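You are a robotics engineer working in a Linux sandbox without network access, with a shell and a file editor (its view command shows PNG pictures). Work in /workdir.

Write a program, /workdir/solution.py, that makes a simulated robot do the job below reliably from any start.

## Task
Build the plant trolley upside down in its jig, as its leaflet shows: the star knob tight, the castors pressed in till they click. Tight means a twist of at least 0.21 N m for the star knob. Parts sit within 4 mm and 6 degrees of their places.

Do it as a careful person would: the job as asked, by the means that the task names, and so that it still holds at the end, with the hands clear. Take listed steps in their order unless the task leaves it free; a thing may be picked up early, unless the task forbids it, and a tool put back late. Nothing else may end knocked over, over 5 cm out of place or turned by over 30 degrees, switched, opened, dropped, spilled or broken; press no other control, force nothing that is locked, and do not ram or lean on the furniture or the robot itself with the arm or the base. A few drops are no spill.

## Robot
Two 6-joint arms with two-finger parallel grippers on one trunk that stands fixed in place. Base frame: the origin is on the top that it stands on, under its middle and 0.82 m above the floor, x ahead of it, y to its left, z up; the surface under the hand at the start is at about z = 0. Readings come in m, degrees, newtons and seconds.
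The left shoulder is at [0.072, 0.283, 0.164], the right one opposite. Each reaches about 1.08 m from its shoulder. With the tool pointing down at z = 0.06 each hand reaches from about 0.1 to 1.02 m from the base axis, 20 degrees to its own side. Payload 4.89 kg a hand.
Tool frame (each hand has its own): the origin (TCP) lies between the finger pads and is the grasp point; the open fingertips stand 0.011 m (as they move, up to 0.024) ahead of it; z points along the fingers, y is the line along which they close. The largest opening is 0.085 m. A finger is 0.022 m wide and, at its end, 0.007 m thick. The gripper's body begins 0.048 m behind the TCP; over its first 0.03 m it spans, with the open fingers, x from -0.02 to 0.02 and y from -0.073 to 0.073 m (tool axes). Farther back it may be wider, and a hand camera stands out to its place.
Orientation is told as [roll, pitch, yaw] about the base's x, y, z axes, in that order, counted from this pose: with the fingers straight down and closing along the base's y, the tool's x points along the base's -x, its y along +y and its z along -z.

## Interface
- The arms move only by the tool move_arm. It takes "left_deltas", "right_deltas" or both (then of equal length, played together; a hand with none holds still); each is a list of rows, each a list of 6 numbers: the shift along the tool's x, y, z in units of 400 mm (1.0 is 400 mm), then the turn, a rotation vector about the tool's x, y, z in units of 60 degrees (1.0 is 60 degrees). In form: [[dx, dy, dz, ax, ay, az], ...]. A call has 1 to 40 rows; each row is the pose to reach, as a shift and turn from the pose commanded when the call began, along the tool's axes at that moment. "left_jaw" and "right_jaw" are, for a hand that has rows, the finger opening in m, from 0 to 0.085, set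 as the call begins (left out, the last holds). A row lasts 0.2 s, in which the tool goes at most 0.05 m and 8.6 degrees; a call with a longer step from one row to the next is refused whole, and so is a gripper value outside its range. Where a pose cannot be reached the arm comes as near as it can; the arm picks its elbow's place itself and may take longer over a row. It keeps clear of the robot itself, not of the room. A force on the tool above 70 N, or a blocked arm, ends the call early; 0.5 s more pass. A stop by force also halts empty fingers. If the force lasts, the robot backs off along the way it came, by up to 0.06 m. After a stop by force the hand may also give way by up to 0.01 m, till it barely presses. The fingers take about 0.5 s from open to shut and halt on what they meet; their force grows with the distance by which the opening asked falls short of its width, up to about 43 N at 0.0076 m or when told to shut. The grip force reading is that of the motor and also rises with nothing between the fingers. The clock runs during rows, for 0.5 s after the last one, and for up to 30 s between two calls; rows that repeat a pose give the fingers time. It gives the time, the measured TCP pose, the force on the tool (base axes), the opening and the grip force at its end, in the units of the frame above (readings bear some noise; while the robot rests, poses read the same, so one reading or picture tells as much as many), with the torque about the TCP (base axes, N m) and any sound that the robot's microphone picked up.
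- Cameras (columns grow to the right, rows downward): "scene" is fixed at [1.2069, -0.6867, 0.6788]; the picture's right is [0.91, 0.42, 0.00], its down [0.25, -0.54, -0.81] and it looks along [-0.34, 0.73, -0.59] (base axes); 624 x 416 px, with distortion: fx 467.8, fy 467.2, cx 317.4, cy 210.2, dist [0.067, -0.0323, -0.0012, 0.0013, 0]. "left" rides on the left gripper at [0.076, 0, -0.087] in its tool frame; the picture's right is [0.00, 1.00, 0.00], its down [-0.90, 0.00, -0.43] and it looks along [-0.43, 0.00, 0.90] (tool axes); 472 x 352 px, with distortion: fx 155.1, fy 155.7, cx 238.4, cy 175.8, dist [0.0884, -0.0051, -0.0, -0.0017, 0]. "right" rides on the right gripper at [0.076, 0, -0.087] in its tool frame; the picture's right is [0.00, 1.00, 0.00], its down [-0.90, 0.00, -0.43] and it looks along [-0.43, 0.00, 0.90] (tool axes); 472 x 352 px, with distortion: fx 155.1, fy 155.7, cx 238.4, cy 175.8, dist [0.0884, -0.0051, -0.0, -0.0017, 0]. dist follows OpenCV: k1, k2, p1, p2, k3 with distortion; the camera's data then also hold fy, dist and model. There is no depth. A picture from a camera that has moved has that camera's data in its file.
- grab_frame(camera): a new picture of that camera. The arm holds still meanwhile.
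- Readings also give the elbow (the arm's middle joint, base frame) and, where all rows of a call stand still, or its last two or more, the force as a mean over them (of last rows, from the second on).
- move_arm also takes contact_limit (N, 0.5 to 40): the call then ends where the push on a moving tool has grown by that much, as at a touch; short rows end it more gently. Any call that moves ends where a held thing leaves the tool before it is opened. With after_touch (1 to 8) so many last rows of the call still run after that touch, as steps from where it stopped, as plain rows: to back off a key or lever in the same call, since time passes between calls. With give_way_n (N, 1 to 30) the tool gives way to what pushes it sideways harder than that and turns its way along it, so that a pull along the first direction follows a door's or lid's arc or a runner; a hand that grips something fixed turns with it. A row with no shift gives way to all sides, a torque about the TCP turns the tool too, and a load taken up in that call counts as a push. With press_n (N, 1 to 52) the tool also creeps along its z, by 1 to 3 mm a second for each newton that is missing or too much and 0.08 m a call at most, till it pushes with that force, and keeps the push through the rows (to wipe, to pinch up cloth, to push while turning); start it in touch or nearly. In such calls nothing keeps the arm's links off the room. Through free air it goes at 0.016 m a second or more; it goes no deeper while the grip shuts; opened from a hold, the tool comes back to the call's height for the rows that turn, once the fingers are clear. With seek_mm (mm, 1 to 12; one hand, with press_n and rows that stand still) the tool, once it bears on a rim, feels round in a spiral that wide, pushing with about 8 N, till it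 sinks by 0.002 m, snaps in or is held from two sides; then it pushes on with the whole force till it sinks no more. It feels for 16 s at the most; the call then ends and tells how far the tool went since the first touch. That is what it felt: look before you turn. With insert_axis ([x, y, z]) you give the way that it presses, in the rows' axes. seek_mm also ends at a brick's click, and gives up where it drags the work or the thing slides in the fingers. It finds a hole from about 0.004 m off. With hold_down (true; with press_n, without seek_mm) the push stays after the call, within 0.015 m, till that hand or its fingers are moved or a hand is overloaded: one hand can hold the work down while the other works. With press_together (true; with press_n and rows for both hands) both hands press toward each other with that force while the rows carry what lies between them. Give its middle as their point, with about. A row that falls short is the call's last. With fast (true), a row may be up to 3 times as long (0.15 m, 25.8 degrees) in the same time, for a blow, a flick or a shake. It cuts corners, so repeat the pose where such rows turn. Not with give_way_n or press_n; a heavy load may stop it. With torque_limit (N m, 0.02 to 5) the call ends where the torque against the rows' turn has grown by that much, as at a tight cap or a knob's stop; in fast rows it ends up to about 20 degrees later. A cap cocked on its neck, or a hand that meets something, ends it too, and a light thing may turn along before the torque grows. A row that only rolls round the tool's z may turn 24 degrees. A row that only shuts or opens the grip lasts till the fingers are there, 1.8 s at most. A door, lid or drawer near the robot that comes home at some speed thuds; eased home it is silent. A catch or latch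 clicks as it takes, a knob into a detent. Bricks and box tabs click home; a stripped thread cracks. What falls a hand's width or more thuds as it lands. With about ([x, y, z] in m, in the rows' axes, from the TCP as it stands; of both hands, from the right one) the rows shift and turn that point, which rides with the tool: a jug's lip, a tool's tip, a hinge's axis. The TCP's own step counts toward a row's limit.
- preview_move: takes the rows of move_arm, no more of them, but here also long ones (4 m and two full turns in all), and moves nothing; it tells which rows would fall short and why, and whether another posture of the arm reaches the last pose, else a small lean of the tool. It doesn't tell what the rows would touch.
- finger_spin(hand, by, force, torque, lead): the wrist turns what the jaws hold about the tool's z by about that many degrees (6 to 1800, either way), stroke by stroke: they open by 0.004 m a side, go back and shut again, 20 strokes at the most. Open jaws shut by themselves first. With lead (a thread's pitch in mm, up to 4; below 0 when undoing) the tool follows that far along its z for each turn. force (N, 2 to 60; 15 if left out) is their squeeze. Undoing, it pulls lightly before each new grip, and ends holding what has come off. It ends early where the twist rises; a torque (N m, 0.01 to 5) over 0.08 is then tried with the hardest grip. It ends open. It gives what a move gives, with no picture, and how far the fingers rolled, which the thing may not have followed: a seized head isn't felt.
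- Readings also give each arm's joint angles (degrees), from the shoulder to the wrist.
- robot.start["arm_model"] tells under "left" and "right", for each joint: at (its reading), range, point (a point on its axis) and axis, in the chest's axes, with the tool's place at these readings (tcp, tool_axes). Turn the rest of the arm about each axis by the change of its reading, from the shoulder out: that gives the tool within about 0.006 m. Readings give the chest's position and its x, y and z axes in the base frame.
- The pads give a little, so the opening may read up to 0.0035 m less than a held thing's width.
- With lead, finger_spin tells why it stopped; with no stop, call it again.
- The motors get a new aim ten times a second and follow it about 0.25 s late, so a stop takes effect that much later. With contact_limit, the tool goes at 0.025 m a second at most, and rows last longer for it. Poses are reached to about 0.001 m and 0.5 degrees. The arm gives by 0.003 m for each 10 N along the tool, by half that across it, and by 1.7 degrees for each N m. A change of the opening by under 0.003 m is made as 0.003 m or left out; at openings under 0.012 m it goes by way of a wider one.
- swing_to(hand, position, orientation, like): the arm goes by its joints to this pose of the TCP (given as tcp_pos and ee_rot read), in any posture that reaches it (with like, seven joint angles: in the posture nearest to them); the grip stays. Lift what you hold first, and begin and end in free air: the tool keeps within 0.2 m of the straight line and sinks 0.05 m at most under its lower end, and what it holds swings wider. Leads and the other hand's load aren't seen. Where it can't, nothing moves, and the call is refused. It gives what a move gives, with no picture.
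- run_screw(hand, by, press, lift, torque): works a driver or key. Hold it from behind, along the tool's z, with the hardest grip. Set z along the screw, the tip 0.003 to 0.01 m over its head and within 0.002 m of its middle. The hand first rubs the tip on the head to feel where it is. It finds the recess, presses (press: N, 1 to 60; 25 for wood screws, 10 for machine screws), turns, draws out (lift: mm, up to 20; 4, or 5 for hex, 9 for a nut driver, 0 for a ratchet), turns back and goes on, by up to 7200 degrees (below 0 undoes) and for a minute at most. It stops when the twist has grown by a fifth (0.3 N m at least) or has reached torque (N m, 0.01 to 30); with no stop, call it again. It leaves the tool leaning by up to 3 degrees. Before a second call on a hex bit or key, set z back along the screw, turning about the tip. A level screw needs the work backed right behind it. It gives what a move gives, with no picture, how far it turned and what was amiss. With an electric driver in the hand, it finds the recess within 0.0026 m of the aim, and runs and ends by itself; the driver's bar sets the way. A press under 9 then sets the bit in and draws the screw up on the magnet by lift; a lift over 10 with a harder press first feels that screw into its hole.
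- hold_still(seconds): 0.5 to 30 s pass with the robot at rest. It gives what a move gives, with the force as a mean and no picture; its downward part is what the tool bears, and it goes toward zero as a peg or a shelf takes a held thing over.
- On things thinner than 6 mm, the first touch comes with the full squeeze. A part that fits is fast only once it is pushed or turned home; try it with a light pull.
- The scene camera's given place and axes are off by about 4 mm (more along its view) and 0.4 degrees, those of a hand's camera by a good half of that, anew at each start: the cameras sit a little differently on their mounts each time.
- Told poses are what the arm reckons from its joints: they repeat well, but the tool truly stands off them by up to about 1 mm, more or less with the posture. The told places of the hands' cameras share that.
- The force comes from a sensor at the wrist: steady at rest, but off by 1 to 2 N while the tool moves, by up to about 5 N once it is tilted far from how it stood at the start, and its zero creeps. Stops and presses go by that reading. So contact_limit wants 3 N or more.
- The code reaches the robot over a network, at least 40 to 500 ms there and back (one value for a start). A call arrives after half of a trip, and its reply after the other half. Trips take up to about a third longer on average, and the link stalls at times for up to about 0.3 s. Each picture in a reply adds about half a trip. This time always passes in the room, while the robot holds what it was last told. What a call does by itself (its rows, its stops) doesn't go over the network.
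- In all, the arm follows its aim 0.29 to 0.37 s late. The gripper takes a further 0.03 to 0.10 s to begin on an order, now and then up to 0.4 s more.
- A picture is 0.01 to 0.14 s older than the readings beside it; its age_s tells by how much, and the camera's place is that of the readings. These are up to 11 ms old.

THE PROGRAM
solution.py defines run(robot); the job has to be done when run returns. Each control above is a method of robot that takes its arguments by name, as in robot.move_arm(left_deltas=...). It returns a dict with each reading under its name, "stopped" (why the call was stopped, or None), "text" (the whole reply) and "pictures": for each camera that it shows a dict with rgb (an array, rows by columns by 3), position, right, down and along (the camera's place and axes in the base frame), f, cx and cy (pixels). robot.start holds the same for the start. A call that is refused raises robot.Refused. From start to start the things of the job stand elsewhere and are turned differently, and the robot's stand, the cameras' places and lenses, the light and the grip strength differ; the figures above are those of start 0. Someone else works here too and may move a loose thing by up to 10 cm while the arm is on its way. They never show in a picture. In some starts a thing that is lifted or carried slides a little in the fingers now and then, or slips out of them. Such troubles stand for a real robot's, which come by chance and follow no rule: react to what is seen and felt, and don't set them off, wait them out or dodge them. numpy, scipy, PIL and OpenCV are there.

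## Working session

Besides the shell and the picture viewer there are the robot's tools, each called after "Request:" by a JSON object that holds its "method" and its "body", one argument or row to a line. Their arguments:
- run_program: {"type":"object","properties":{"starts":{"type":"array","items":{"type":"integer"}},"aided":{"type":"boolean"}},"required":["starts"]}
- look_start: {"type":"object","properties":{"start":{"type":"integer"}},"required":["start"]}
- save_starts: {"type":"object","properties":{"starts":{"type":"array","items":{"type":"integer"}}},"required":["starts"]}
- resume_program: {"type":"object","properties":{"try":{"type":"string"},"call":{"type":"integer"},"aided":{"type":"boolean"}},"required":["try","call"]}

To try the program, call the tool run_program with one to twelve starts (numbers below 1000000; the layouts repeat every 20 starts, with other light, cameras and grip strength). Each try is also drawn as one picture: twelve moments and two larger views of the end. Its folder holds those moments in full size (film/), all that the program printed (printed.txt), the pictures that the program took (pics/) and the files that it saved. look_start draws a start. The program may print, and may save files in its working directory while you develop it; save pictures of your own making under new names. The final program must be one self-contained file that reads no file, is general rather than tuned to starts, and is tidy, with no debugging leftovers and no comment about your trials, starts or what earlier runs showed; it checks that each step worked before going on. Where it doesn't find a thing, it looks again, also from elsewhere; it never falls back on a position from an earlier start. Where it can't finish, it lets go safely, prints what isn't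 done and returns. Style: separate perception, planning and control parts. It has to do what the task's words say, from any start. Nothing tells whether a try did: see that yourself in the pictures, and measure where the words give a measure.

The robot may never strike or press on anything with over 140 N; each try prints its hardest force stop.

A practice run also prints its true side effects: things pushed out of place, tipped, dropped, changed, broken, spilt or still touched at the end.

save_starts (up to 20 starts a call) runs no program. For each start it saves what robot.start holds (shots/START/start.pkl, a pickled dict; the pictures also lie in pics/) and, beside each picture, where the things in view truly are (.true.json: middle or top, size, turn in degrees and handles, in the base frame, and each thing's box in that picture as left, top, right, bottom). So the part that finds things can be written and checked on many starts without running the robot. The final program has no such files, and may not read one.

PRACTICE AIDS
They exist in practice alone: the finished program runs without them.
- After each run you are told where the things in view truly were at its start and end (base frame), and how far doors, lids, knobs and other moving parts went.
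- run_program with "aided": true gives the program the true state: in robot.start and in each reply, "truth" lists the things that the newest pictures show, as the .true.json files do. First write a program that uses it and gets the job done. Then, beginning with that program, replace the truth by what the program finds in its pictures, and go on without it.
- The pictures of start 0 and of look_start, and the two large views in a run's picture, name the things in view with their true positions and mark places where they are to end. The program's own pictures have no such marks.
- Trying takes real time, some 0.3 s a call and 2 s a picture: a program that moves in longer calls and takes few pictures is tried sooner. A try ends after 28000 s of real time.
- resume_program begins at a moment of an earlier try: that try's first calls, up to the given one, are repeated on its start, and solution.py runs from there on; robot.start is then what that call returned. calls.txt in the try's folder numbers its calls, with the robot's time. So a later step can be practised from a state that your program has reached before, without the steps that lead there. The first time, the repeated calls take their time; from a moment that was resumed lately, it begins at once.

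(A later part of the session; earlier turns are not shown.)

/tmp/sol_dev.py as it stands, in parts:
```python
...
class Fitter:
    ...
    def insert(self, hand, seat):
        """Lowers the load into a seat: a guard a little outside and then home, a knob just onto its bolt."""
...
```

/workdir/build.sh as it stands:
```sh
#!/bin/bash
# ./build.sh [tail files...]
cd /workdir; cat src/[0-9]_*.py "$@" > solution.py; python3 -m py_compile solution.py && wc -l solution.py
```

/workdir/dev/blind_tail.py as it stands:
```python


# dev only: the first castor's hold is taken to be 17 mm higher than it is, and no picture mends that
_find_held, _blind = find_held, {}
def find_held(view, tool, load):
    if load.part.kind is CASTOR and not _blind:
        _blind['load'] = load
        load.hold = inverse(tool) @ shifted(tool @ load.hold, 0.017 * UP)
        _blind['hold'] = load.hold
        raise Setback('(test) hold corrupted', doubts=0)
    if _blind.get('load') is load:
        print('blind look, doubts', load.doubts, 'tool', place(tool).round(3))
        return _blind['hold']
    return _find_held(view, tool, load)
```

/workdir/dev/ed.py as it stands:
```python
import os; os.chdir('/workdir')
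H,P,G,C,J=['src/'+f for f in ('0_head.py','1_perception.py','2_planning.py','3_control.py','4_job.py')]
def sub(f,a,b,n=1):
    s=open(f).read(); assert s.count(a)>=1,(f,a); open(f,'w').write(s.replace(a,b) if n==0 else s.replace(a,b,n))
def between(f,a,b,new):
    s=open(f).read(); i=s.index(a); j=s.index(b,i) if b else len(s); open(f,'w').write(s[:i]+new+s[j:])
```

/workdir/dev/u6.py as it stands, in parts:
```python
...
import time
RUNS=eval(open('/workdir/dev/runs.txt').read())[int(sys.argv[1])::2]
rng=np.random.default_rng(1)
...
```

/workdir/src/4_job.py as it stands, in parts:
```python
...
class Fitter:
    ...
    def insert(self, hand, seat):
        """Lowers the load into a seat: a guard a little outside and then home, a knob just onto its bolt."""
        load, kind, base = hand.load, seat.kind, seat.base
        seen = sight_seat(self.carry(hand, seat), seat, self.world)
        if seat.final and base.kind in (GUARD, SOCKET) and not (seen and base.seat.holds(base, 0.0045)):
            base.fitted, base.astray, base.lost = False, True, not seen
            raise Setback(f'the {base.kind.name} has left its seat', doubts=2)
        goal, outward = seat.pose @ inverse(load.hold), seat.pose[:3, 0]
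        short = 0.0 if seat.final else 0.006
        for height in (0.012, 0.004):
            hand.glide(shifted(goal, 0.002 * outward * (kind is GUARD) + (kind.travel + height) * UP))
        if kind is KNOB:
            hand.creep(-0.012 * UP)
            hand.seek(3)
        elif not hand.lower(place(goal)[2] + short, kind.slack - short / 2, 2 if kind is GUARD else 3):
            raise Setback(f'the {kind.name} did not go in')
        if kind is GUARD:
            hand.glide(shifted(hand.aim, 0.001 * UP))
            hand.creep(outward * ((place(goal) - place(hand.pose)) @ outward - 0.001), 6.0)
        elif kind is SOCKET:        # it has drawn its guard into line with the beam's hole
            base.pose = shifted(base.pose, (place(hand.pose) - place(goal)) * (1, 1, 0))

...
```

```bash
cd /workdir; python3 - <<'E'
import sys; sys.path.insert(0,'/workdir/dev')
from ed import *
sub(J,"        for height in (0.012, 0.004):\n","        for height in (0.025, 0.012, 0.004):       # straight down, so that a load that has slid can't shove the jig\n")
E
awk 'length>120' src/*; cat dev/tail.py | head -60; ./build.sh dev/blind_tail.py
```

```text
# ---------------- DEV ONLY ----------------
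import pickle, time, traceback, sys
np.set_printoptions(precision=1, suppress=True, linewidth=200)
LOG = []
class G: robot = None; station = None; world = None
NAMES = {'studded beam': 'studded beam', 'cross beam': 'cross beam', 'washer': 'wide washer', 'star knob': 'star knob', 'end guard': 'end guard', 'socket': 'castor socket', 'castor': 'twin castor'}
class Rec:
    def __init__(s, r): s.r = r; s.start = r.start; s.n = 0; s.truth = []; s.t = 0; s.last = None; s.calls = open('trace.txt', 'w'); s.log = open('log.txt', 'w'); s.Refused = r.Refused
    def __getattr__(s, name):
        def call(**kw):
            o = getattr(s.r, name)(**kw); s.n += 1
            if name == 'grab_frame':
                s.truth = o.get('truth', []); print(s.n, name, kw, file=s.calls); return o
            s.t = o['time']; s.last = o
            side = kw.get('hand') or ('left' if 'left_deltas' in kw else 'right')
            extra = [l[:170] for l in o['text'].split('\n') if l and not l.startswith(('left_', 'right_', 'chest', 'time', 'left joints', 'right joints', 'truth')) and 'as much as was asked' not in l]
            k = {a: (len(b) if 'deltas' in a else round(b, 4) if isinstance(b, float) else b) for a, b in kw.items() if a != 'insert_axis'}
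            print(s.n, '%.1f' % s.t, name, k, o[side + '_tcp_pos'], o[side + '_ee_rot'], 'F', o[side + '_ft_force'], 'T', o[side + '_torque'], 'w', o[side + '_width'], 'j7', o[side + '_joint angles'][6], extra or '', file=s.calls, flush=True)
            odd = [e for e in extra if not any(w in e for w in ('force on the tool changed', 'sank and bears', 'strokes', 'camera', 'picture', 'stops so far', 'hardest press'))]
            if odd: say('   !', name, odd, loud=any(not any(w in e for w in ('since the first touch', 'fingers rolled', 'heard: snap', 'rose to the torque')) for e in odd))
            return o
        return call
def say(*a, loud=False):
    for f in [G.robot.log] + [sys.stdout] * bool(loud): print('[%d %.0f]' % (G.robot.n, G.robot.t), *a, flush=True, file=f)
def mm(v): return np.round(np.asarray(v) * 1000, 1)
def nearest_truth(kind, pose):
    ts = [t for t in G.robot.truth if t['name'] == NAMES.get(kind.name)]
    return min(ts, key=lambda t: length(np.array(t['centre']) - Part(kind, pose).middle), default=None)
def truth_gap(kind, pose):
    t = nearest_truth(kind, pose)
    if t is None: return None
    d = np.array(t['centre']) - Part(kind, pose).middle - (0, 0, 0.006 * (kind is STUDDED_BEAM))
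    return d, 0 if kind.turns is ROUND or kind is KNOB else (t['yaw'] - heading(pose) + 180 / len(kind.turns)) % (360 / len(kind.turns)) - 180 / len(kind.turns), t['tilt'] - tilt(pose)
def vs_truth(kind, pose):
    g = truth_gap(kind, pose)
    return '' if g is None else 'true-est %s dyaw %.0f dtilt %.0f' % (mm(g[0]), g[1], g[2])
def off(kind, pose):
    g = truth_gap(kind, pose); return g is not None and (length(g[0]) > 0.0045 or abs(g[1]) > 4 or abs(g[2]) > 4)
def wrap(cls, name):
    def deco(f):
        old = getattr(cls, name); setattr(cls, name, lambda self, *a, **k: f(old, self, *a, **k))
    return deco
def wrapf(name):
    def deco(f):
        old = globals()[name]; globals()[name] = lambda *a, **k: f(old, *a, **k)
    return deco
def dump_part(p): return (p.kind.name, p.pose.copy(), p.fitted)
def pstr(pose): return '%s yaw %.0f tilt %.0f' % (mm(place(pose)), heading(pose), tilt(pose))
@wrap(Station, '__init__')
def _(old, self, *a): old(self, *a); G.station = self; G.world = self.world
@wrap(Hand, 'picture')
def _(old, self):
    pic = old(self); w = G.world; fr = sys._getframe(3)
    while fr.f_code.co_name in ('views_of', '<listcomp>', '<genexpr>', '<lambda>', '_'): fr = fr.f_back
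    loc = fr.f_locals; part = loc.get('part'); seat = loc.get('seat')
    d = dict(pic); d['rgb'] = cv2.imencode('.png', np.asarray(pic['rgb']))[1]
    LOG.append(dict(n=G.robot.n, side=self.side, pic=d, tool=self.pose.copy(), opening=self.opening, tag={'take': 'grip' if self.load else 'pick', 'carry': 'put'}.get(fr.f_code.co_name, fr.f_code.co_name), mount=G.station.mounts[self.side].copy(),
                    load=(w.parts.index(self.load.part), self.load.hold.copy(), self.load.width) if self.load else None, truth=G.robot.truth, parts=[dump_part(p) for p in w.parts], lost=[p.lost for p in w.parts],
2046 solution.py
```

Request:
{"method": "run_program", "body": {
  "starts": [2033]
}}

```text
start 2033: the program ran to its end; ended at 1214 s after 477 calls; force stops 0; side effects: none; picture: runs/049_start2033/film.png
truly, at the start (base frame, m): cross beam middle [0.855, -0.125, 0.024], turned 180.0 degrees; wide washer middle [0.95, 0.2, 0.026], turned 90.0 degrees; end guard middle [0.926, -0.295, 0.021], turned 180.0 degrees; castor socket middle [0.955, 0.305, 0.027], turned 90.0 degrees; end guard middle [0.93, -0.204, 0.021], turned 90.0 degrees; castor socket middle [0.955, 0.365, 0.027], turned 90.0 degrees; end guard middle [0.82, -0.299, 0.021], turned -90.0 degrees; castor socket middle [0.955, 0.425, 0.027], turned 90.0 degrees; end guard middle [0.816, -0.207, 0.021], turned 180.0 degrees; castor socket middle [0.955, 0.485, 0.027], turned 90.0 degrees; star knob middle [0.76, 0.2, 0.023], turned 90.0 degrees; twin castor middle [0.755, 0.354, 0.049], turned 90.0 degrees; twin castor middle [0.755, 0.469, 0.049], turned 90.0 degrees; twin castor middle [0.84, 0.354, 0.049], turned 90.0 degrees; twin castor middle [0.84, 0.469,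 0.049], turned 90.0 degrees; glue bottle middle [0.5, -0.465, 0.088], turned -100.0 degrees
truly, at the end (base frame, m): cross beam middle [0.853, 0.092, 0.024], turned 180.0 degrees; wide washer middle [0.854, 0.092, 0.037], turned 75.0 degrees; end guard middle [0.852, -0.028, 0.03], turned -90.0 degrees; castor socket middle [0.853, -0.024, 0.032], turned 75.0 degrees; end guard middle [0.734, 0.093, 0.03], turned 180.0 degrees; castor socket middle [0.97, 0.092, 0.032], turned 73.0 degrees; end guard middle [0.855, 0.212, 0.03], turned 89.0 degrees; castor socket middle [0.855, 0.208, 0.032], turned 73.0 degrees; end guard middle [0.973, 0.092, 0.03], turned 0.0 degrees; castor socket middle [0.738, 0.092, 0.032], turned 62.0 degrees; star knob middle [0.853, 0.092, 0.049], turned 67.0 degrees; twin castor middle [0.853, -0.011, 0.059], turned 90.0 degrees; twin castor middle [0.956, 0.092, 0.059], turned -179.0 degrees; twin castor middle [0.724, 0.092, 0.059], turned -179.0 degrees; twin castor middle [0.854, 0.221, 0.059], turned 90.0 degrees; shelf pin middle [0.667, -0.415, 0.005], turned 31.0 degrees
truly, parts that move: island left top drawer slides from 0 (shut) to 351 (open) mm: 0 at the start, 0 to 0 on the way, 0 at the end; island right top drawer slides from 0 (shut) to 351 (open) mm: 0 at the start, 0 to 0 on the way, 0 at the end
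Trying again: (test) hold corrupted.
blind look, doubts 0 tool [0.888 0.091 0.116]
Trying again: the castor did not go in.
blind look, doubts 1 tool [0.887 0.091 0.115]
Trying again: the castor did not go in.
blind look, doubts 2 tool [0.814 0.134 0.116]
Trying again: the castor did not go in.
blind look, doubts 3 tool [0.814 0.133 0.115]
Trying again: the castor did not go in.
The trolley is built.
```

```bash
cd /workdir; ./build.sh; python3 dev/unused.py; awk 'length>120' solution.py; cp solution.py dev/final_v4.py; md5sum solution.py
```

```text
2032 solution.py
once: ['__post_init__']
7fb79799c26714dd467d24288cc1ecc4  solution.py
```

Request:
{"method": "run_program", "body": {
  "starts": [2036,2037,2038,2039,2040,2041,2042,2043,2044,2045,2046,2047]
}}

```text
start 2036: the program ran to its end; ended at 882 s after 408 calls; force stops 0; side effects: none; picture: runs/050_start2036/film.png
truly, at the start (base frame, m): cross beam middle [0.855, -0.125, 0.024], turned 180.0 degrees; wide washer middle [0.95, 0.2, 0.026], turned 90.0 degrees; end guard middle [0.926, -0.295, 0.021], turned 180.0 degrees; castor socket middle [0.955, 0.305, 0.027], turned 90.0 degrees; end guard middle [0.93, -0.204, 0.021], turned 90.0 degrees; castor socket middle [0.955, 0.365, 0.027], turned 90.0 degrees; end guard middle [0.82, -0.299, 0.021], turned -90.0 degrees; castor socket middle [0.955, 0.425, 0.027], turned 90.0 degrees; end guard middle [0.816, -0.207, 0.021], turned 180.0 degrees; castor socket middle [0.955, 0.485, 0.027], turned 90.0 degrees; star knob middle [0.76, 0.2, 0.023], turned 90.0 degrees; twin castor middle [0.755, 0.354, 0.049], turned 90.0 degrees; twin castor middle [0.755, 0.469, 0.049], turned 90.0 degrees; twin castor middle [0.84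, 0.354, 0.049], turned 90.0 degrees; twin castor middle [0.84, 0.469, 0.049], turned 90.0 degrees; pencil middle [0.425, -0.14, 0.004], turned -95.0 degrees
truly, at the end (base frame, m): cross beam middle [0.854, 0.09, 0.024], turned 180.0 degrees; wide washer middle [0.855, 0.09, 0.037], turned 75.0 degrees; end guard middle [0.855, -0.029, 0.03], turned -90.0 degrees; castor socket middle [0.855, -0.026, 0.032], turned 76.0 degrees; end guard middle [0.735, 0.09, 0.03], turned 180.0 degrees; castor socket middle [0.854, 0.206, 0.032], turned 75.0 degrees; end guard middle [0.854, 0.21, 0.03], turned 90.0 degrees; castor socket middle [0.971, 0.09, 0.032], turned 73.0 degrees; end guard middle [0.974, 0.09, 0.03], turned 0.0 degrees; castor socket middle [0.739, 0.09, 0.032], turned 55.0 degrees; star knob middle [0.854, 0.09, 0.049], turned 78.0 degrees; twin castor middle [0.725, 0.09, 0.059], turned -180.0 degrees; twin castor middle [0.957, 0.09, 0.059], turned -180.0 degrees; twin castor middle [0.854, -0.012, 0.059], turned 91.0 degrees; twin castor middle [0.854, 0.22, 0.059], turned 90.0 degrees; shelf pin middle [0.667, -0.415, 0.005], turned 31.0 degrees
truly, parts that move: island left top drawer slides from 0 (shut) to 351 (open) mm: 0 at the start, 0 to 0 on the way, 0 at the end; island right top drawer slides from 0 (shut) to 351 (open) mm: 0 at the start, 0 to 0 on the way, 0 at the end
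Trying again: the fingers missed the end guard.
The trolley is built.

start 2037: the program ran to its end; ended at 939 s after 434 calls; force stops 0; side effects: none; picture: runs/050_start2037/film.png
truly, at the start (base frame, m): cross beam middle [0.855, -0.125, 0.024], turned -180.0 degrees; wide washer middle [0.95, 0.2, 0.026], turned 90.0 degrees; end guard middle [0.926, -0.295, 0.021], turned 180.0 degrees; castor socket middle [0.955, 0.305, 0.027], turned 90.0 degrees; end guard middle [0.93, -0.203, 0.021], turned 90.0 degrees; castor socket middle [0.955, 0.365, 0.027], turned 90.0 degrees; end guard middle [0.82, -0.299, 0.021], turned -90.0 degrees; castor socket middle [0.955, 0.425, 0.027], turned 90.0 degrees; end guard middle [0.816, -0.207, 0.021], turned 180.0 degrees; castor socket middle [0.955, 0.485, 0.027], turned 90.0 degrees; star knob middle [0.76, 0.2, 0.023], turned 90.0 degrees; twin castor middle [0.755, 0.354, 0.049], turned 90.0 degrees; twin castor middle [0.755, 0.469, 0.049], turned 90.0 degrees; twin castor middle [0.84, 0.354, 0.049], turned 90.0 degrees; twin castor middle [0.84, 0.469, 0.049], turned 90.0 degrees; pencil middle [0.425, -0.14, 0.004], turned -95.0 degrees
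truly, at the end (base frame, m): cross beam middle [0.856, 0.09, 0.024], turned -180.0 degrees; wide washer middle [0.856, 0.09, 0.037], turned 74.0 degrees; end guard middle [0.857, -0.032, 0.03], turned -90.0 degrees; castor socket middle [0.972, 0.09, 0.032], turned 85.0 degrees; end guard middle [0.736, 0.09, 0.03], turned -180.0 degrees; castor socket middle [0.856, -0.027, 0.032], turned 72.0 degrees; end guard middle [0.856, 0.209, 0.03], turned 90.0 degrees; castor socket middle [0.856, 0.205, 0.032], turned 72.0 degrees; end guard middle [0.975, 0.089, 0.03], turned 0.0 degrees; castor socket middle [0.74, 0.089, 0.032], turned 54.0 degrees; star knob middle [0.856, 0.089, 0.049], turned 42.0 degrees; twin castor middle [0.726, 0.089, 0.059], turned -180.0 degrees; twin castor middle [0.958, 0.09, 0.059], turned -179.0 degrees; twin castor middle [0.856, -0.013, 0.059], turned 90.0 degrees; twin castor middle [0.856, 0.219, 0.059], turned 90.0 degrees; shelf pin middle [0.667, -0.415, 0.005], turned 31.0 degrees
truly, parts that move: island left top drawer slides from 0 (shut) to 351 (open) mm: 0 at the start, 0 to 0 on the way, 0 at the end; island right top drawer slides from 0 (shut) to 351 (open) mm: 0 at the start, 0 to 0 on the way, 0 at the end
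Trying again: the fingers missed the star knob.
The trolley is built.

start 2038: the program ran to its end; ended at 995 s after 438 calls; force stops 0; side effects: none; picture: runs/050_start2038/film.png
truly, at the start (base frame, m): cross beam middle [0.855, -0.125, 0.024], turned 180.0 degrees; wide washer middle [0.95, 0.2, 0.026], turned 90.0 degrees; end guard middle [0.926, -0.295, 0.021], turned 180.0 degrees; castor socket middle [0.955, 0.305, 0.027], turned 90.0 degrees; end guard middle [0.93, -0.204, 0.021], turned 90.0 degrees; castor socket middle [0.955, 0.365, 0.027], turned 90.0 degrees; end guard middle [0.82, -0.299, 0.021], turned -90.0 degrees; castor socket middle [0.955, 0.425, 0.027], turned 90.0 degrees; end guard middle [0.816, -0.207, 0.021], turned 180.0 degrees; castor socket middle [0.955, 0.485, 0.027], turned 90.0 degrees; star knob middle [0.76, 0.2, 0.023], turned 90.0 degrees; twin castor middle [0.755, 0.354, 0.049], turned 90.0 degrees; twin castor middle [0.755, 0.469, 0.049], turned 90.0 degrees; twin castor middle [0.84, 0.354, 0.049], turned 90.0 degrees; twin castor middle [0.84, 0.469, 0.049], turned 90.0 degrees; trolley leaflet middle [0.571, 0.102, 0.133], turned 89.0 degrees
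truly, at the end (base frame, m): cross beam middle [0.856, 0.089, 0.024], turned -180.0 degrees; wide washer middle [0.856, 0.089, 0.037], turned 68.0 degrees; end guard middle [0.855, -0.031, 0.03], turned -90.0 degrees; castor socket middle [0.972, 0.09, 0.032], turned 58.0 degrees; end guard middle [0.736, 0.089, 0.03], turned -180.0 degrees; castor socket middle [0.856, -0.027, 0.032], turned 73.0 degrees; end guard middle [0.856, 0.208, 0.03], turned 90.0 degrees; castor socket middle [0.856, 0.205, 0.032], turned 76.0 degrees; end guard middle [0.976, 0.089, 0.03], turned 0.0 degrees; castor socket middle [0.74, 0.089, 0.032], turned 56.0 degrees; star knob middle [0.856, 0.089, 0.049], turned 63.0 degrees; twin castor middle [0.856, -0.014, 0.059], turned 91.0 degrees; twin castor middle [0.958, 0.089, 0.059], turned -179.0 degrees; twin castor middle [0.726, 0.089, 0.059], turned -179.0 degrees; twin castor middle [0.856, 0.218, 0.059], turned 89.0 degrees; shelf pin middle [0.667, -0.415, 0.005], turned 31.0 degrees
truly, parts that move: island left top drawer slides from 0 (shut) to 351 (open) mm: 0 at the start, 0 to 0 on the way, 0 at the end; island right top drawer slides from 0 (shut) to 351 (open) mm: 0 at the start, 0 to 0 on the way, 0 at the end
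Trying again: the end guard has left its seat.
The trolley is built.

start 2039: the program ran to its end; ended at 1247 s after 557 calls; force stops 0; side effects: none; picture: runs/050_start2039/film.png
truly, at the start (base frame, m): cross beam middle [0.855, -0.125, 0.024], turned 180.0 degrees; wide washer middle [0.95, 0.2, 0.026], turned 90.0 degrees; end guard middle [0.926, -0.295, 0.021], turned 180.0 degrees; castor socket middle [0.955, 0.305, 0.027], turned 90.0 degrees; end guard middle [0.93, -0.204, 0.021], turned 90.0 degrees; castor socket middle [0.955, 0.365, 0.027], turned 90.0 degrees; end guard middle [0.82, -0.299, 0.021], turned -90.0 degrees; castor socket middle [0.955, 0.425, 0.027], turned 90.0 degrees; end guard middle [0.816, -0.207, 0.021], turned 180.0 degrees; castor socket middle [0.955, 0.485, 0.027], turned 90.0 degrees; star knob middle [0.76, 0.2, 0.023], turned 90.0 degrees; twin castor middle [0.755, 0.354, 0.049], turned 90.0 degrees; twin castor middle [0.755, 0.469, 0.049], turned 90.0 degrees; twin castor middle [0.84, 0.354, 0.049], turned 90.0 degrees; twin castor middle [0.84, 0.469, 0.049], turned 90.0 degrees; trolley leaflet middle [0.593, 0.137, 0.133], turned 91.0 degrees
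truly, at the end (base frame, m): cross beam middle [0.854, 0.089, 0.024], turned 180.0 degrees; wide washer middle [0.855, 0.09, 0.037], turned 67.0 degrees; end guard middle [0.854, -0.031, 0.03], turned -90.0 degrees; castor socket middle [0.855, -0.027, 0.032], turned 73.0 degrees; end guard middle [0.735, 0.089, 0.03], turned 180.0 degrees; castor socket middle [0.855, 0.205, 0.032], turned 64.0 degrees; end guard middle [0.855, 0.209, 0.03], turned 90.0 degrees; castor socket middle [0.971, 0.089, 0.032], turned 84.0 degrees; end guard middle [0.975, 0.089, 0.03], turned 0.0 degrees; castor socket middle [0.738, 0.089, 0.032], turned 126.0 degrees; star knob middle [0.855, 0.089, 0.049], turned 58.0 degrees; twin castor middle [0.725, 0.089, 0.059], turned -179.0 degrees; twin castor middle [0.957, 0.089, 0.059], turned -179.0 degrees; twin castor middle [0.854, -0.014, 0.059], turned 90.0 degrees; twin castor middle [0.855, 0.218, 0.059], turned 90.0 degrees; shelf pin middle [0.667, -0.415, 0.005], turned 31.0 degrees
truly, parts that move: island left top drawer slides from 0 (shut) to 351 (open) mm: 0 at the start, 0 to 0 on the way, 0 at the end; island right top drawer slides from 0 (shut) to 351 (open) mm: 0 at the start, 0 to 0 on the way, 0 at the end
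Trying again: the fingers missed the star knob.
Trying again: the end guard slipped out.
Trying again: the socket slipped out.
Trying again: the socket slipped out.
Trying again: the socket slid in the fingers.
Trying again: the end guard has left its seat.
Trying again: the socket slipped out.
The trolley is built.

start 2040: the program ran to its end; ended at 1047 s after 453 calls; force stops 0; side effects: none; picture: runs/050_start2040/film.png
truly, at the start (base frame, m): cross beam middle [0.855, -0.125, 0.024], turned -180.0 degrees; wide washer middle [0.95, 0.2, 0.026], turned 90.0 degrees; end guard middle [0.926, -0.295, 0.021], turned 180.0 degrees; castor socket middle [0.955, 0.305, 0.027], turned 90.0 degrees; end guard middle [0.93, -0.203, 0.021], turned 90.0 degrees; castor socket middle [0.955, 0.365, 0.027], turned 90.0 degrees; end guard middle [0.82, -0.299, 0.021], turned -90.0 degrees; castor socket middle [0.955, 0.425, 0.027], turned 90.0 degrees; end guard middle [0.816, -0.207, 0.021], turned 180.0 degrees; castor socket middle [0.955, 0.485, 0.027], turned 90.0 degrees; star knob middle [0.76, 0.2, 0.023], turned 90.0 degrees; twin castor middle [0.755, 0.354, 0.049], turned 90.0 degrees; twin castor middle [0.755, 0.469, 0.049], turned 90.0 degrees; twin castor middle [0.84, 0.354, 0.049], turned 90.0 degrees; twin castor middle [0.84, 0.469, 0.049], turned 90.0 degrees; wooden dowel middle [0.416, 0.385, 0.007], turned -91.0 degrees
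truly, at the end (base frame, m): cross beam middle [0.856, 0.089, 0.024], turned -180.0 degrees; wide washer middle [0.856, 0.089, 0.037], turned 70.0 degrees; end guard middle [0.856, -0.03, 0.03], turned -90.0 degrees; castor socket middle [0.972, 0.09, 0.032], turned 77.0 degrees; end guard middle [0.736, 0.088, 0.03], turned -180.0 degrees; castor socket middle [0.856, -0.027, 0.032], turned 75.0 degrees; end guard middle [0.856, 0.209, 0.03], turned 90.0 degrees; castor socket middle [0.856, 0.205, 0.032], turned -91.0 degrees; end guard middle [0.975, 0.09, 0.03], turned 0.0 degrees; castor socket middle [0.74, 0.089, 0.032], turned 54.0 degrees; star knob middle [0.856, 0.089, 0.049], turned 100.0 degrees; twin castor middle [0.856, -0.013, 0.059], turned 91.0 degrees; twin castor middle [0.958, 0.09, 0.059], turned 180.0 degrees; twin castor middle [0.726, 0.088, 0.059], turned -179.0 degrees; twin castor middle [0.855, 0.219, 0.059], turned 91.0 degrees; shelf pin middle [0.667, -0.415, 0.005], turned 31.0 degrees
truly, parts that move: island left top drawer slides from 0 (shut) to 351 (open) mm: 0 at the start, 0 to 0 on the way, 0 at the end; island right top drawer slides from 0 (shut) to 351 (open) mm: 0 at the start, 0 to 0 on the way, 0 at the end
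Trying again: the end guard has left its seat.
The trolley is built.

start 2041: the program ran to its end; ended at 917 s after 410 calls; force stops 0; side effects: none; picture: runs/050_start2041/film.png
truly, at the start (base frame, m): cross beam middle [0.855, -0.125, 0.024], turned 180.0 degrees; wide washer middle [0.95, 0.2, 0.026], turned 90.0 degrees; end guard middle [0.926, -0.295, 0.021], turned 180.0 degrees; castor socket middle [0.955, 0.305, 0.027], turned 90.0 degrees; end guard middle [0.93, -0.204, 0.021], turned 90.0 degrees; castor socket middle [0.955, 0.365, 0.027], turned 90.0 degrees; end guard middle [0.82, -0.299, 0.021], turned -90.0 degrees; castor socket middle [0.955, 0.425, 0.027], turned 90.0 degrees; end guard middle [0.816, -0.207, 0.021], turned 180.0 degrees; castor socket middle [0.955, 0.485, 0.027], turned 90.0 degrees; star knob middle [0.76, 0.2, 0.023], turned 90.0 degrees; twin castor middle [0.755, 0.354, 0.049], turned 90.0 degrees; twin castor middle [0.755, 0.469, 0.049], turned 90.0 degrees; twin castor middle [0.84, 0.354, 0.049], turned 90.0 degrees; twin castor middle [0.84, 0.469, 0.049], turned 90.0 degrees; blue cordless driver direction switch middle [0.395, 0.669, 0.027], slid to 0.0 (shut 0.0, open 0.014)
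truly, at the end (base frame, m): cross beam middle [0.856, 0.091, 0.024], turned 180.0 degrees; wide washer middle [0.857, 0.092, 0.037], turned 61.0 degrees; end guard middle [0.856, -0.028, 0.03], turned -90.0 degrees; castor socket middle [0.856, -0.025, 0.032], turned 72.0 degrees; end guard middle [0.737, 0.092, 0.03], turned 180.0 degrees; castor socket middle [0.857, 0.208, 0.032], turned 75.0 degrees; end guard middle [0.857, 0.211, 0.03], turned 89.0 degrees; castor socket middle [0.972, 0.091, 0.032], turned 75.0 degrees; end guard middle [0.976, 0.091, 0.03], turned 0.0 degrees; castor socket middle [0.741, 0.092, 0.032], turned 59.0 degrees; star knob middle [0.857, 0.092, 0.049], turned 77.0 degrees; twin castor middle [0.856, -0.011, 0.059], turned 90.0 degrees; twin castor middle [0.959, 0.091, 0.059], turned -180.0 degrees; twin castor middle [0.727, 0.092, 0.059], turned -180.0 degrees; twin castor middle [0.857, 0.221, 0.059], turned 90.0 degrees; shelf pin middle [0.667, -0.415, 0.005], turned 31.0 degrees
truly, parts that move: blue cordless driver direction switch slides from 0 (shut) to 14 (open) mm: 0 at the start, 0 to 0 on the way, 0 at the end; island left top drawer slides from 0 (shut) to 351 (open) mm: 0 at the start, 0 to 0 on the way, 0 at the end; island right top drawer slides from 0 (shut) to 351 (open) mm: 0 at the start, 0 to 0 on the way, 0 at the end
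Trying again: the fingers missed the washer.
Trying again: the castor slid in the fingers.
The trolley is built.

start 2042: the program ran to its end; ended at 942 s after 392 calls; force stops 0; side effects: none; picture: runs/050_start2042/film.png
truly, at the start (base frame, m): cross beam middle [0.855, -0.125, 0.024], turned -180.0 degrees; wide washer middle [0.95, 0.2, 0.026], turned 90.0 degrees; end guard middle [0.926, -0.295, 0.021], turned 180.0 degrees; castor socket middle [0.955, 0.305, 0.027], turned 90.0 degrees; end guard middle [0.93, -0.203, 0.021], turned 90.0 degrees; castor socket middle [0.955, 0.365, 0.027], turned 90.0 degrees; end guard middle [0.82, -0.299, 0.021], turned -90.0 degrees; castor socket middle [0.955, 0.425, 0.027], turned 90.0 degrees; end guard middle [0.816, -0.207, 0.021], turned 180.0 degrees; castor socket middle [0.955, 0.485, 0.027], turned 90.0 degrees; star knob middle [0.76, 0.2, 0.023], turned 90.0 degrees; twin castor middle [0.755, 0.354, 0.049], turned 90.0 degrees; twin castor middle [0.755, 0.469, 0.049], turned 90.0 degrees; twin castor middle [0.84, 0.354, 0.049], turned 90.0 degrees; twin castor middle [0.84, 0.469, 0.049], turned 90.0 degrees; trolley leaflet middle [0.581, 0.072, 0.133], turned 89.0 degrees
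truly, at the end (base frame, m): cross beam middle [0.856, 0.089, 0.024], turned -179.0 degrees; wide washer middle [0.855, 0.089, 0.037], turned 69.0 degrees; end guard middle [0.856, -0.031, 0.03], turned -90.0 degrees; castor socket middle [0.972, 0.09, 0.032], turned 76.0 degrees; end guard middle [0.736, 0.088, 0.03], turned -180.0 degrees; castor socket middle [0.856, -0.027, 0.032], turned 72.0 degrees; end guard middle [0.856, 0.209, 0.03], turned 90.0 degrees; castor socket middle [0.855, 0.206, 0.032], turned 72.0 degrees; end guard middle [0.976, 0.09, 0.03], turned 1.0 degrees; castor socket middle [0.74, 0.088, 0.032], turned 55.0 degrees; star knob middle [0.856, 0.089, 0.049], turned 63.0 degrees; twin castor middle [0.856, -0.013, 0.059], turned 90.0 degrees; twin castor middle [0.958, 0.09, 0.059], turned -179.0 degrees; twin castor middle [0.727, 0.088, 0.059], turned -179.0 degrees; twin castor middle [0.856, 0.219, 0.059], turned 90.0 degrees; shelf pin middle [0.667, -0.415, 0.005], turned 31.0 degrees
truly, parts that move: island left top drawer slides from 0 (shut) to 351 (open) mm: 0 at the start, 0 to 0 on the way, 0 at the end; island right top drawer slides from 0 (shut) to 351 (open) mm: 0 at the start, 0 to 0 on the way, 0 at the end
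The trolley is built.

start 2043: the program ran to its end; ended at 895 s after 408 calls; force stops 0; side effects: none; picture: runs/050_start2043/film.png
truly, at the start (base frame, m): cross beam middle [0.855, -0.125, 0.024], turned 180.0 degrees; wide washer middle [0.95, 0.2, 0.026], turned 90.0 degrees; end guard middle [0.926, -0.295, 0.021], turned 180.0 degrees; castor socket middle [0.955, 0.305, 0.027], turned 90.0 degrees; end guard middle [0.93, -0.204, 0.021], turned 90.0 degrees; castor socket middle [0.955, 0.365, 0.027], turned 90.0 degrees; end guard middle [0.82, -0.299, 0.021], turned -90.0 degrees; castor socket middle [0.955, 0.425, 0.027], turned 90.0 degrees; end guard middle [0.816, -0.207, 0.021], turned 180.0 degrees; castor socket middle [0.955, 0.485, 0.027], turned 90.0 degrees; star knob middle [0.76, 0.2, 0.023], turned 90.0 degrees; twin castor middle [0.755, 0.354, 0.049], turned 90.0 degrees; twin castor middle [0.755, 0.469, 0.049], turned 90.0 degrees; twin castor middle [0.84, 0.354, 0.049], turned 90.0 degrees; twin castor middle [0.84, 0.469, 0.049], turned 90.0 degrees; trolley leaflet middle [0.587, 0.108, 0.133], turned 88.0 degrees
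truly, at the end (base frame, m): cross beam middle [0.853, 0.091, 0.024], turned -180.0 degrees; wide washer middle [0.853, 0.091, 0.037], turned 76.0 degrees; end guard middle [0.853, -0.029, 0.03], turned -90.0 degrees; castor socket middle [0.969, 0.092, 0.032], turned 70.0 degrees; end guard middle [0.733, 0.091, 0.03], turned -180.0 degrees; castor socket middle [0.853, -0.025, 0.032], turned 74.0 degrees; end guard middle [0.854, 0.211, 0.03], turned 89.0 degrees; castor socket middle [0.854, 0.207, 0.032], turned 55.0 degrees; end guard middle [0.973, 0.091, 0.03], turned 0.0 degrees; castor socket middle [0.738, 0.091, 0.032], turned 55.0 degrees; star knob middle [0.853, 0.091, 0.049], turned 7.0 degrees; twin castor middle [0.853, -0.012, 0.059], turned 90.0 degrees; twin castor middle [0.956, 0.092, 0.059], turned 180.0 degrees; twin castor middle [0.724, 0.091, 0.059], turned -180.0 degrees; twin castor middle [0.854, 0.22, 0.059], turned 90.0 degrees; shelf pin middle [0.667, -0.415, 0.005], turned 31.0 degrees
truly, parts that move: island left top drawer slides from 0 (shut) to 351 (open) mm: 0 at the start, 0 to 0 on the way, 0 at the end; island right top drawer slides from 0 (shut) to 351 (open) mm: 0 at the start, 0 to 0 on the way, 0 at the end
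Trying again: the fingers missed the star knob.
The trolley is built.

start 2044: the program ran to its end; ended at 1021 s after 436 calls; force stops 0; side effects: none; picture: runs/050_start2044/film.png
truly, at the start (base frame, m): cross beam middle [0.855, -0.125, 0.024], turned 180.0 degrees; wide washer middle [0.95, 0.2, 0.026], turned 90.0 degrees; end guard middle [0.926, -0.295, 0.021], turned 180.0 degrees; castor socket middle [0.955, 0.305, 0.027], turned 90.0 degrees; end guard middle [0.93, -0.204, 0.021], turned 90.0 degrees; castor socket middle [0.955, 0.365, 0.027], turned 90.0 degrees; end guard middle [0.82, -0.299, 0.021], turned -90.0 degrees; castor socket middle [0.955, 0.425, 0.027], turned 90.0 degrees; end guard middle [0.816, -0.207, 0.021], turned 180.0 degrees; castor socket middle [0.955, 0.485, 0.027], turned 90.0 degrees; star knob middle [0.76, 0.2, 0.023], turned 90.0 degrees; twin castor middle [0.755, 0.354, 0.049], turned 90.0 degrees; twin castor middle [0.755, 0.469, 0.049], turned 90.0 degrees; twin castor middle [0.84, 0.354, 0.049], turned 90.0 degrees; twin castor middle [0.84, 0.469, 0.049], turned 90.0 degrees; pencil middle [0.425, -0.14, 0.004], turned -95.0 degrees
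truly, at the end (base frame, m): cross beam middle [0.856, 0.089, 0.024], turned -180.0 degrees; wide washer middle [0.856, 0.089, 0.037], turned 75.0 degrees; end guard middle [0.856, -0.031, 0.03], turned -91.0 degrees; castor socket middle [0.972, 0.089, 0.032], turned 54.0 degrees; end guard middle [0.736, 0.089, 0.03], turned -180.0 degrees; castor socket middle [0.856, -0.027, 0.032], turned 73.0 degrees; end guard middle [0.856, 0.21, 0.03], turned 90.0 degrees; castor socket middle [0.856, 0.205, 0.032], turned 71.0 degrees; end guard middle [0.976, 0.089, 0.03], turned 0.0 degrees; castor socket middle [0.74, 0.089, 0.032], turned 54.0 degrees; star knob middle [0.856, 0.089, 0.049], turned 76.0 degrees; twin castor middle [0.856, -0.014, 0.059], turned 90.0 degrees; twin castor middle [0.958, 0.089, 0.059], turned -179.0 degrees; twin castor middle [0.726, 0.089, 0.059], turned -180.0 degrees; twin castor middle [0.856, 0.218, 0.059], turned 90.0 degrees; shelf pin middle [0.667, -0.415, 0.005], turned 31.0 degrees
truly, parts that move: island left top drawer slides from 0 (shut) to 351 (open) mm: 0 at the start, 0 to 0 on the way, 0 at the end; island right top drawer slides from 0 (shut) to 351 (open) mm: 0 at the start, 0 to 0 on the way, 0 at the end
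Trying again: the end guard has left its seat.
The trolley is built.

start 2045: the program ran to its end; ended at 871 s after 429 calls; force stops 0; side effects: none; picture: runs/050_start2045/film.png
truly, at the start (base frame, m): cross beam middle [0.855, -0.125, 0.024], turned -180.0 degrees; wide washer middle [0.95, 0.2, 0.026], turned 90.0 degrees; end guard middle [0.926, -0.295, 0.021], turned 180.0 degrees; castor socket middle [0.955, 0.305, 0.027], turned 90.0 degrees; end guard middle [0.93, -0.203, 0.021], turned 90.0 degrees; castor socket middle [0.955, 0.365, 0.027], turned 90.0 degrees; end guard middle [0.82, -0.299, 0.021], turned -90.0 degrees; castor socket middle [0.955, 0.425, 0.027], turned 90.0 degrees; end guard middle [0.816, -0.207, 0.021], turned 180.0 degrees; castor socket middle [0.955, 0.485, 0.027], turned 90.0 degrees; star knob middle [0.76, 0.2, 0.023], turned 90.0 degrees; twin castor middle [0.755, 0.354, 0.049], turned 90.0 degrees; twin castor middle [0.755, 0.469, 0.049], turned 90.0 degrees; twin castor middle [0.84, 0.354, 0.049], turned 90.0 degrees; twin castor middle [0.84, 0.469, 0.049], turned 90.0 degrees; trolley leaflet middle [0.589, 0.129, 0.133], turned 88.0 degrees
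truly, at the end (base frame, m): cross beam middle [0.856, 0.089, 0.024], turned -180.0 degrees; wide washer middle [0.856, 0.09, 0.037], turned 76.0 degrees; end guard middle [0.856, -0.03, 0.03], turned -90.0 degrees; castor socket middle [0.856, -0.027, 0.032], turned 75.0 degrees; end guard middle [0.736, 0.088, 0.03], turned -180.0 degrees; castor socket middle [0.855, 0.206, 0.032], turned 75.0 degrees; end guard middle [0.855, 0.21, 0.03], turned 90.0 degrees; castor socket middle [0.972, 0.09, 0.032], turned 76.0 degrees; end guard middle [0.975, 0.091, 0.03], turned 0.0 degrees; castor socket middle [0.74, 0.088, 0.032], turned -53.0 degrees; star knob middle [0.856, 0.09, 0.049], turned 63.0 degrees; twin castor middle [0.856, -0.013, 0.059], turned 91.0 degrees; twin castor middle [0.958, 0.09, 0.059], turned -179.0 degrees; twin castor middle [0.726, 0.088, 0.059], turned -179.0 degrees; twin castor middle [0.855, 0.219, 0.059], turned 90.0 degrees; shelf pin middle [0.667, -0.415, 0.005], turned 31.0 degrees
truly, parts that move: island left top drawer slides from 0 (shut) to 351 (open) mm: 0 at the start, 0 to 0 on the way, 0 at the end; island right top drawer slides from 0 (shut) to 351 (open) mm: 0 at the start, 0 to 0 on the way, 0 at the end
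Trying again: the end guard has left its seat.
The trolley is built.

start 2046: the program ran to its end; ended at 1009 s after 390 calls; force stops 0; side effects: none; picture: runs/050_start2046/film.png
truly, at the start (base frame, m): cross beam middle [0.855, -0.125, 0.024], turned -180.0 degrees; wide washer middle [0.95, 0.2, 0.026], turned 90.0 degrees; end guard middle [0.926, -0.295, 0.021], turned 180.0 degrees; castor socket middle [0.955, 0.305, 0.027], turned 90.0 degrees; end guard middle [0.93, -0.203, 0.021], turned 90.0 degrees; castor socket middle [0.955, 0.365, 0.027], turned 90.0 degrees; end guard middle [0.82, -0.299, 0.021], turned -90.0 degrees; castor socket middle [0.955, 0.425, 0.027], turned 90.0 degrees; end guard middle [0.816, -0.207, 0.021], turned 180.0 degrees; castor socket middle [0.955, 0.485, 0.027], turned 90.0 degrees; star knob middle [0.76, 0.2, 0.023], turned 90.0 degrees; twin castor middle [0.755, 0.354, 0.049], turned 90.0 degrees; twin castor middle [0.755, 0.469, 0.049], turned 90.0 degrees; twin castor middle [0.84, 0.354, 0.049], turned 90.0 degrees; twin castor middle [0.84, 0.469, 0.049], turned 90.0 degrees; trolley leaflet middle [0.576, 0.08, 0.133], turned 89.0 degrees
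truly, at the end (base frame, m): cross beam middle [0.856, 0.09, 0.024], turned -180.0 degrees; wide washer middle [0.855, 0.09, 0.037], turned 68.0 degrees; end guard middle [0.856, -0.031, 0.03], turned -91.0 degrees; castor socket middle [0.856, -0.027, 0.032], turned 71.0 degrees; end guard middle [0.736, 0.089, 0.03], turned -180.0 degrees; castor socket middle [0.971, 0.09, 0.032], turned 75.0 degrees; end guard middle [0.855, 0.209, 0.03], turned 90.0 degrees; castor socket middle [0.856, 0.205, 0.032], turned 74.0 degrees; end guard middle [0.976, 0.089, 0.03], turned 0.0 degrees; castor socket middle [0.74, 0.089, 0.032], turned 54.0 degrees; star knob middle [0.856, 0.089, 0.049], turned 77.0 degrees; twin castor middle [0.726, 0.089, 0.059], turned -180.0 degrees; twin castor middle [0.958, 0.09, 0.059], turned -180.0 degrees; twin castor middle [0.856, -0.014, 0.059], turned 90.0 degrees; twin castor middle [0.856, 0.218, 0.059], turned 90.0 degrees; shelf pin middle [0.667, -0.415, 0.005], turned 31.0 degrees
truly, parts that move: island left top drawer slides from 0 (shut) to 351 (open) mm: 0 at the start, 0 to 0 on the way, 0 at the end; island right top drawer slides from 0 (shut) to 351 (open) mm: 0 at the start, 0 to 0 on the way, 0 at the end
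The trolley is built.

start 2047: the program ran to its end; ended at 947 s after 443 calls; force stops 0; side effects: none; picture: runs/050_start2047/film.png
truly, at the start (base frame, m): cross beam middle [0.855, -0.125, 0.024], turned -180.0 degrees; wide washer middle [0.95, 0.2, 0.026], turned 90.0 degrees; end guard middle [0.926, -0.295, 0.021], turned 180.0 degrees; castor socket middle [0.955, 0.305, 0.027], turned 90.0 degrees; end guard middle [0.93, -0.203, 0.021], turned 90.0 degrees; castor socket middle [0.955, 0.365, 0.027], turned 90.0 degrees; end guard middle [0.82, -0.299, 0.021], turned -90.0 degrees; castor socket middle [0.955, 0.425, 0.027], turned 90.0 degrees; end guard middle [0.816, -0.207, 0.021], turned 180.0 degrees; castor socket middle [0.955, 0.485, 0.027], turned 90.0 degrees; star knob middle [0.76, 0.2, 0.023], turned 90.0 degrees; twin castor middle [0.755, 0.354, 0.049], turned 90.0 degrees; twin castor middle [0.755, 0.469, 0.049], turned 90.0 degrees; twin castor middle [0.84, 0.354, 0.049], turned 90.0 degrees; twin castor middle [0.84, 0.469, 0.049], turned 90.0 degrees; trolley leaflet middle [0.569, 0.102, 0.133], turned 90.0 degrees
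truly, at the end (base frame, m): cross beam middle [0.856, 0.089, 0.024], turned -180.0 degrees; wide washer middle [0.856, 0.089, 0.037], turned 67.0 degrees; end guard middle [0.856, -0.03, 0.03], turned -90.0 degrees; castor socket middle [0.856, -0.027, 0.032], turned 73.0 degrees; end guard middle [0.736, 0.089, 0.03], turned -180.0 degrees; castor socket middle [0.972, 0.09, 0.032], turned 77.0 degrees; end guard middle [0.856, 0.21, 0.03], turned 90.0 degrees; castor socket middle [0.856, 0.206, 0.032], turned 60.0 degrees; end guard middle [0.976, 0.089, 0.03], turned 0.0 degrees; castor socket middle [0.74, 0.089, 0.032], turned 54.0 degrees; star knob middle [0.856, 0.089, 0.049], turned 64.0 degrees; twin castor middle [0.856, -0.013, 0.059], turned 91.0 degrees; twin castor middle [0.958, 0.089, 0.059], turned -180.0 degrees; twin castor middle [0.726, 0.089, 0.059], turned -179.0 degrees; twin castor middle [0.855, 0.219, 0.059], turned 91.0 degrees; shelf pin middle [0.667, -0.415, 0.005], turned 31.0 degrees
truly, parts that move: island left top drawer slides from 0 (shut) to 351 (open) mm: 0 at the start, 0 to 0 on the way, 0 at the end; island right top drawer slides from 0 (shut) to 351 (open) mm: 0 at the start, 0 to 0 on the way, 0 at the end
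Trying again: the fingers missed the end guard.
Trying again: the socket slipped out.
Trying again: the castor slid in the fingers.
The trolley is built.
```

View /workdir/runs/050_start2039/film.png

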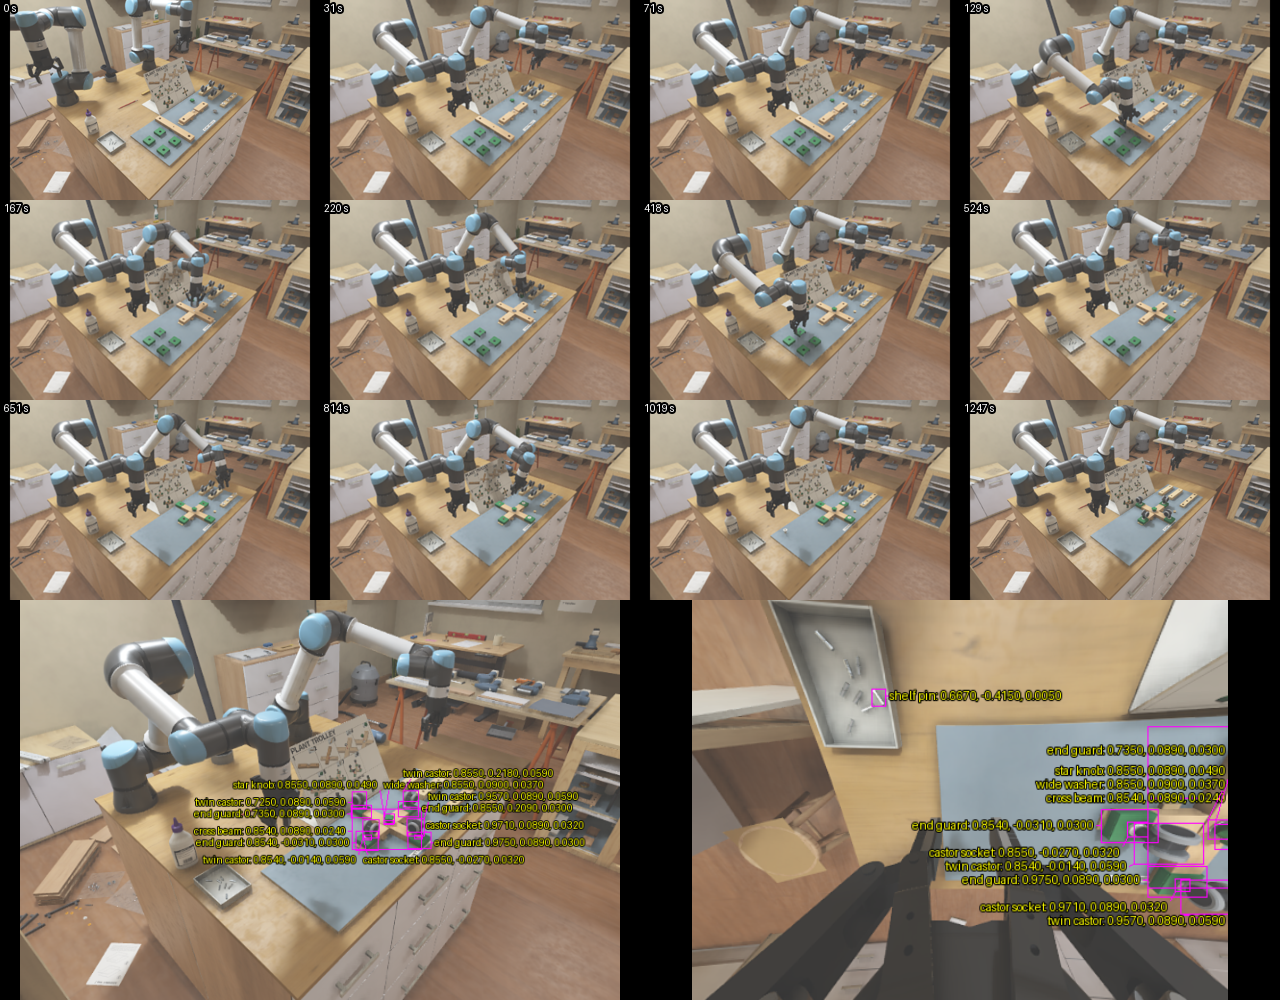

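```bash
cd /workdir; md5sum solution.py dev/final_v4.py; grep -nEi "open\(|pickle|truth|imread|imwrite|debug|trial|TODO|sleep|earlier" solution.py; grep -n "print(" solution.py; grep -n "^import\|^from" solution.py; cat runs/050_*/printed.txt | sort | uniq -c | sort -rn
```

```text
7fb79799c26714dd467d24288cc1ecc4  solution.py
7fb79799c26714dd467d24288cc1ecc4  dev/final_v4.py
1673:                print(f'Looking from where the hand is: {setback}.')
1962:        print(f'Trying again: {setback}.')
2016:    print('Not done: ' + ', '.join(left) + '.' if left else 'The trolley is built.')
2029:        print(f'Giving up: {trouble}.')
7:import contextlib
8:import copy
9:import functools
10:import itertools
11:from dataclasses import dataclass, field, replace
13:import cv2
14:import numpy as np
15:from scipy.optimize import least_squares
16:from scipy.spatial import ConvexHull, KDTree
17:from scipy.spatial.transform import Rotation
     12 The trolley is built.
      5 Trying again: the end guard has left its seat.
      4 Trying again: the socket slipped out.
      3 Trying again: the fingers missed the star knob.
      2 Trying again: the fingers missed the end guard.
      2 Trying again: the castor slid in the fingers.
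      1 Trying again: the socket slid in the fingers.
      1 Trying again: the fingers missed the washer.
      1 Trying again: the end guard slipped out.
```

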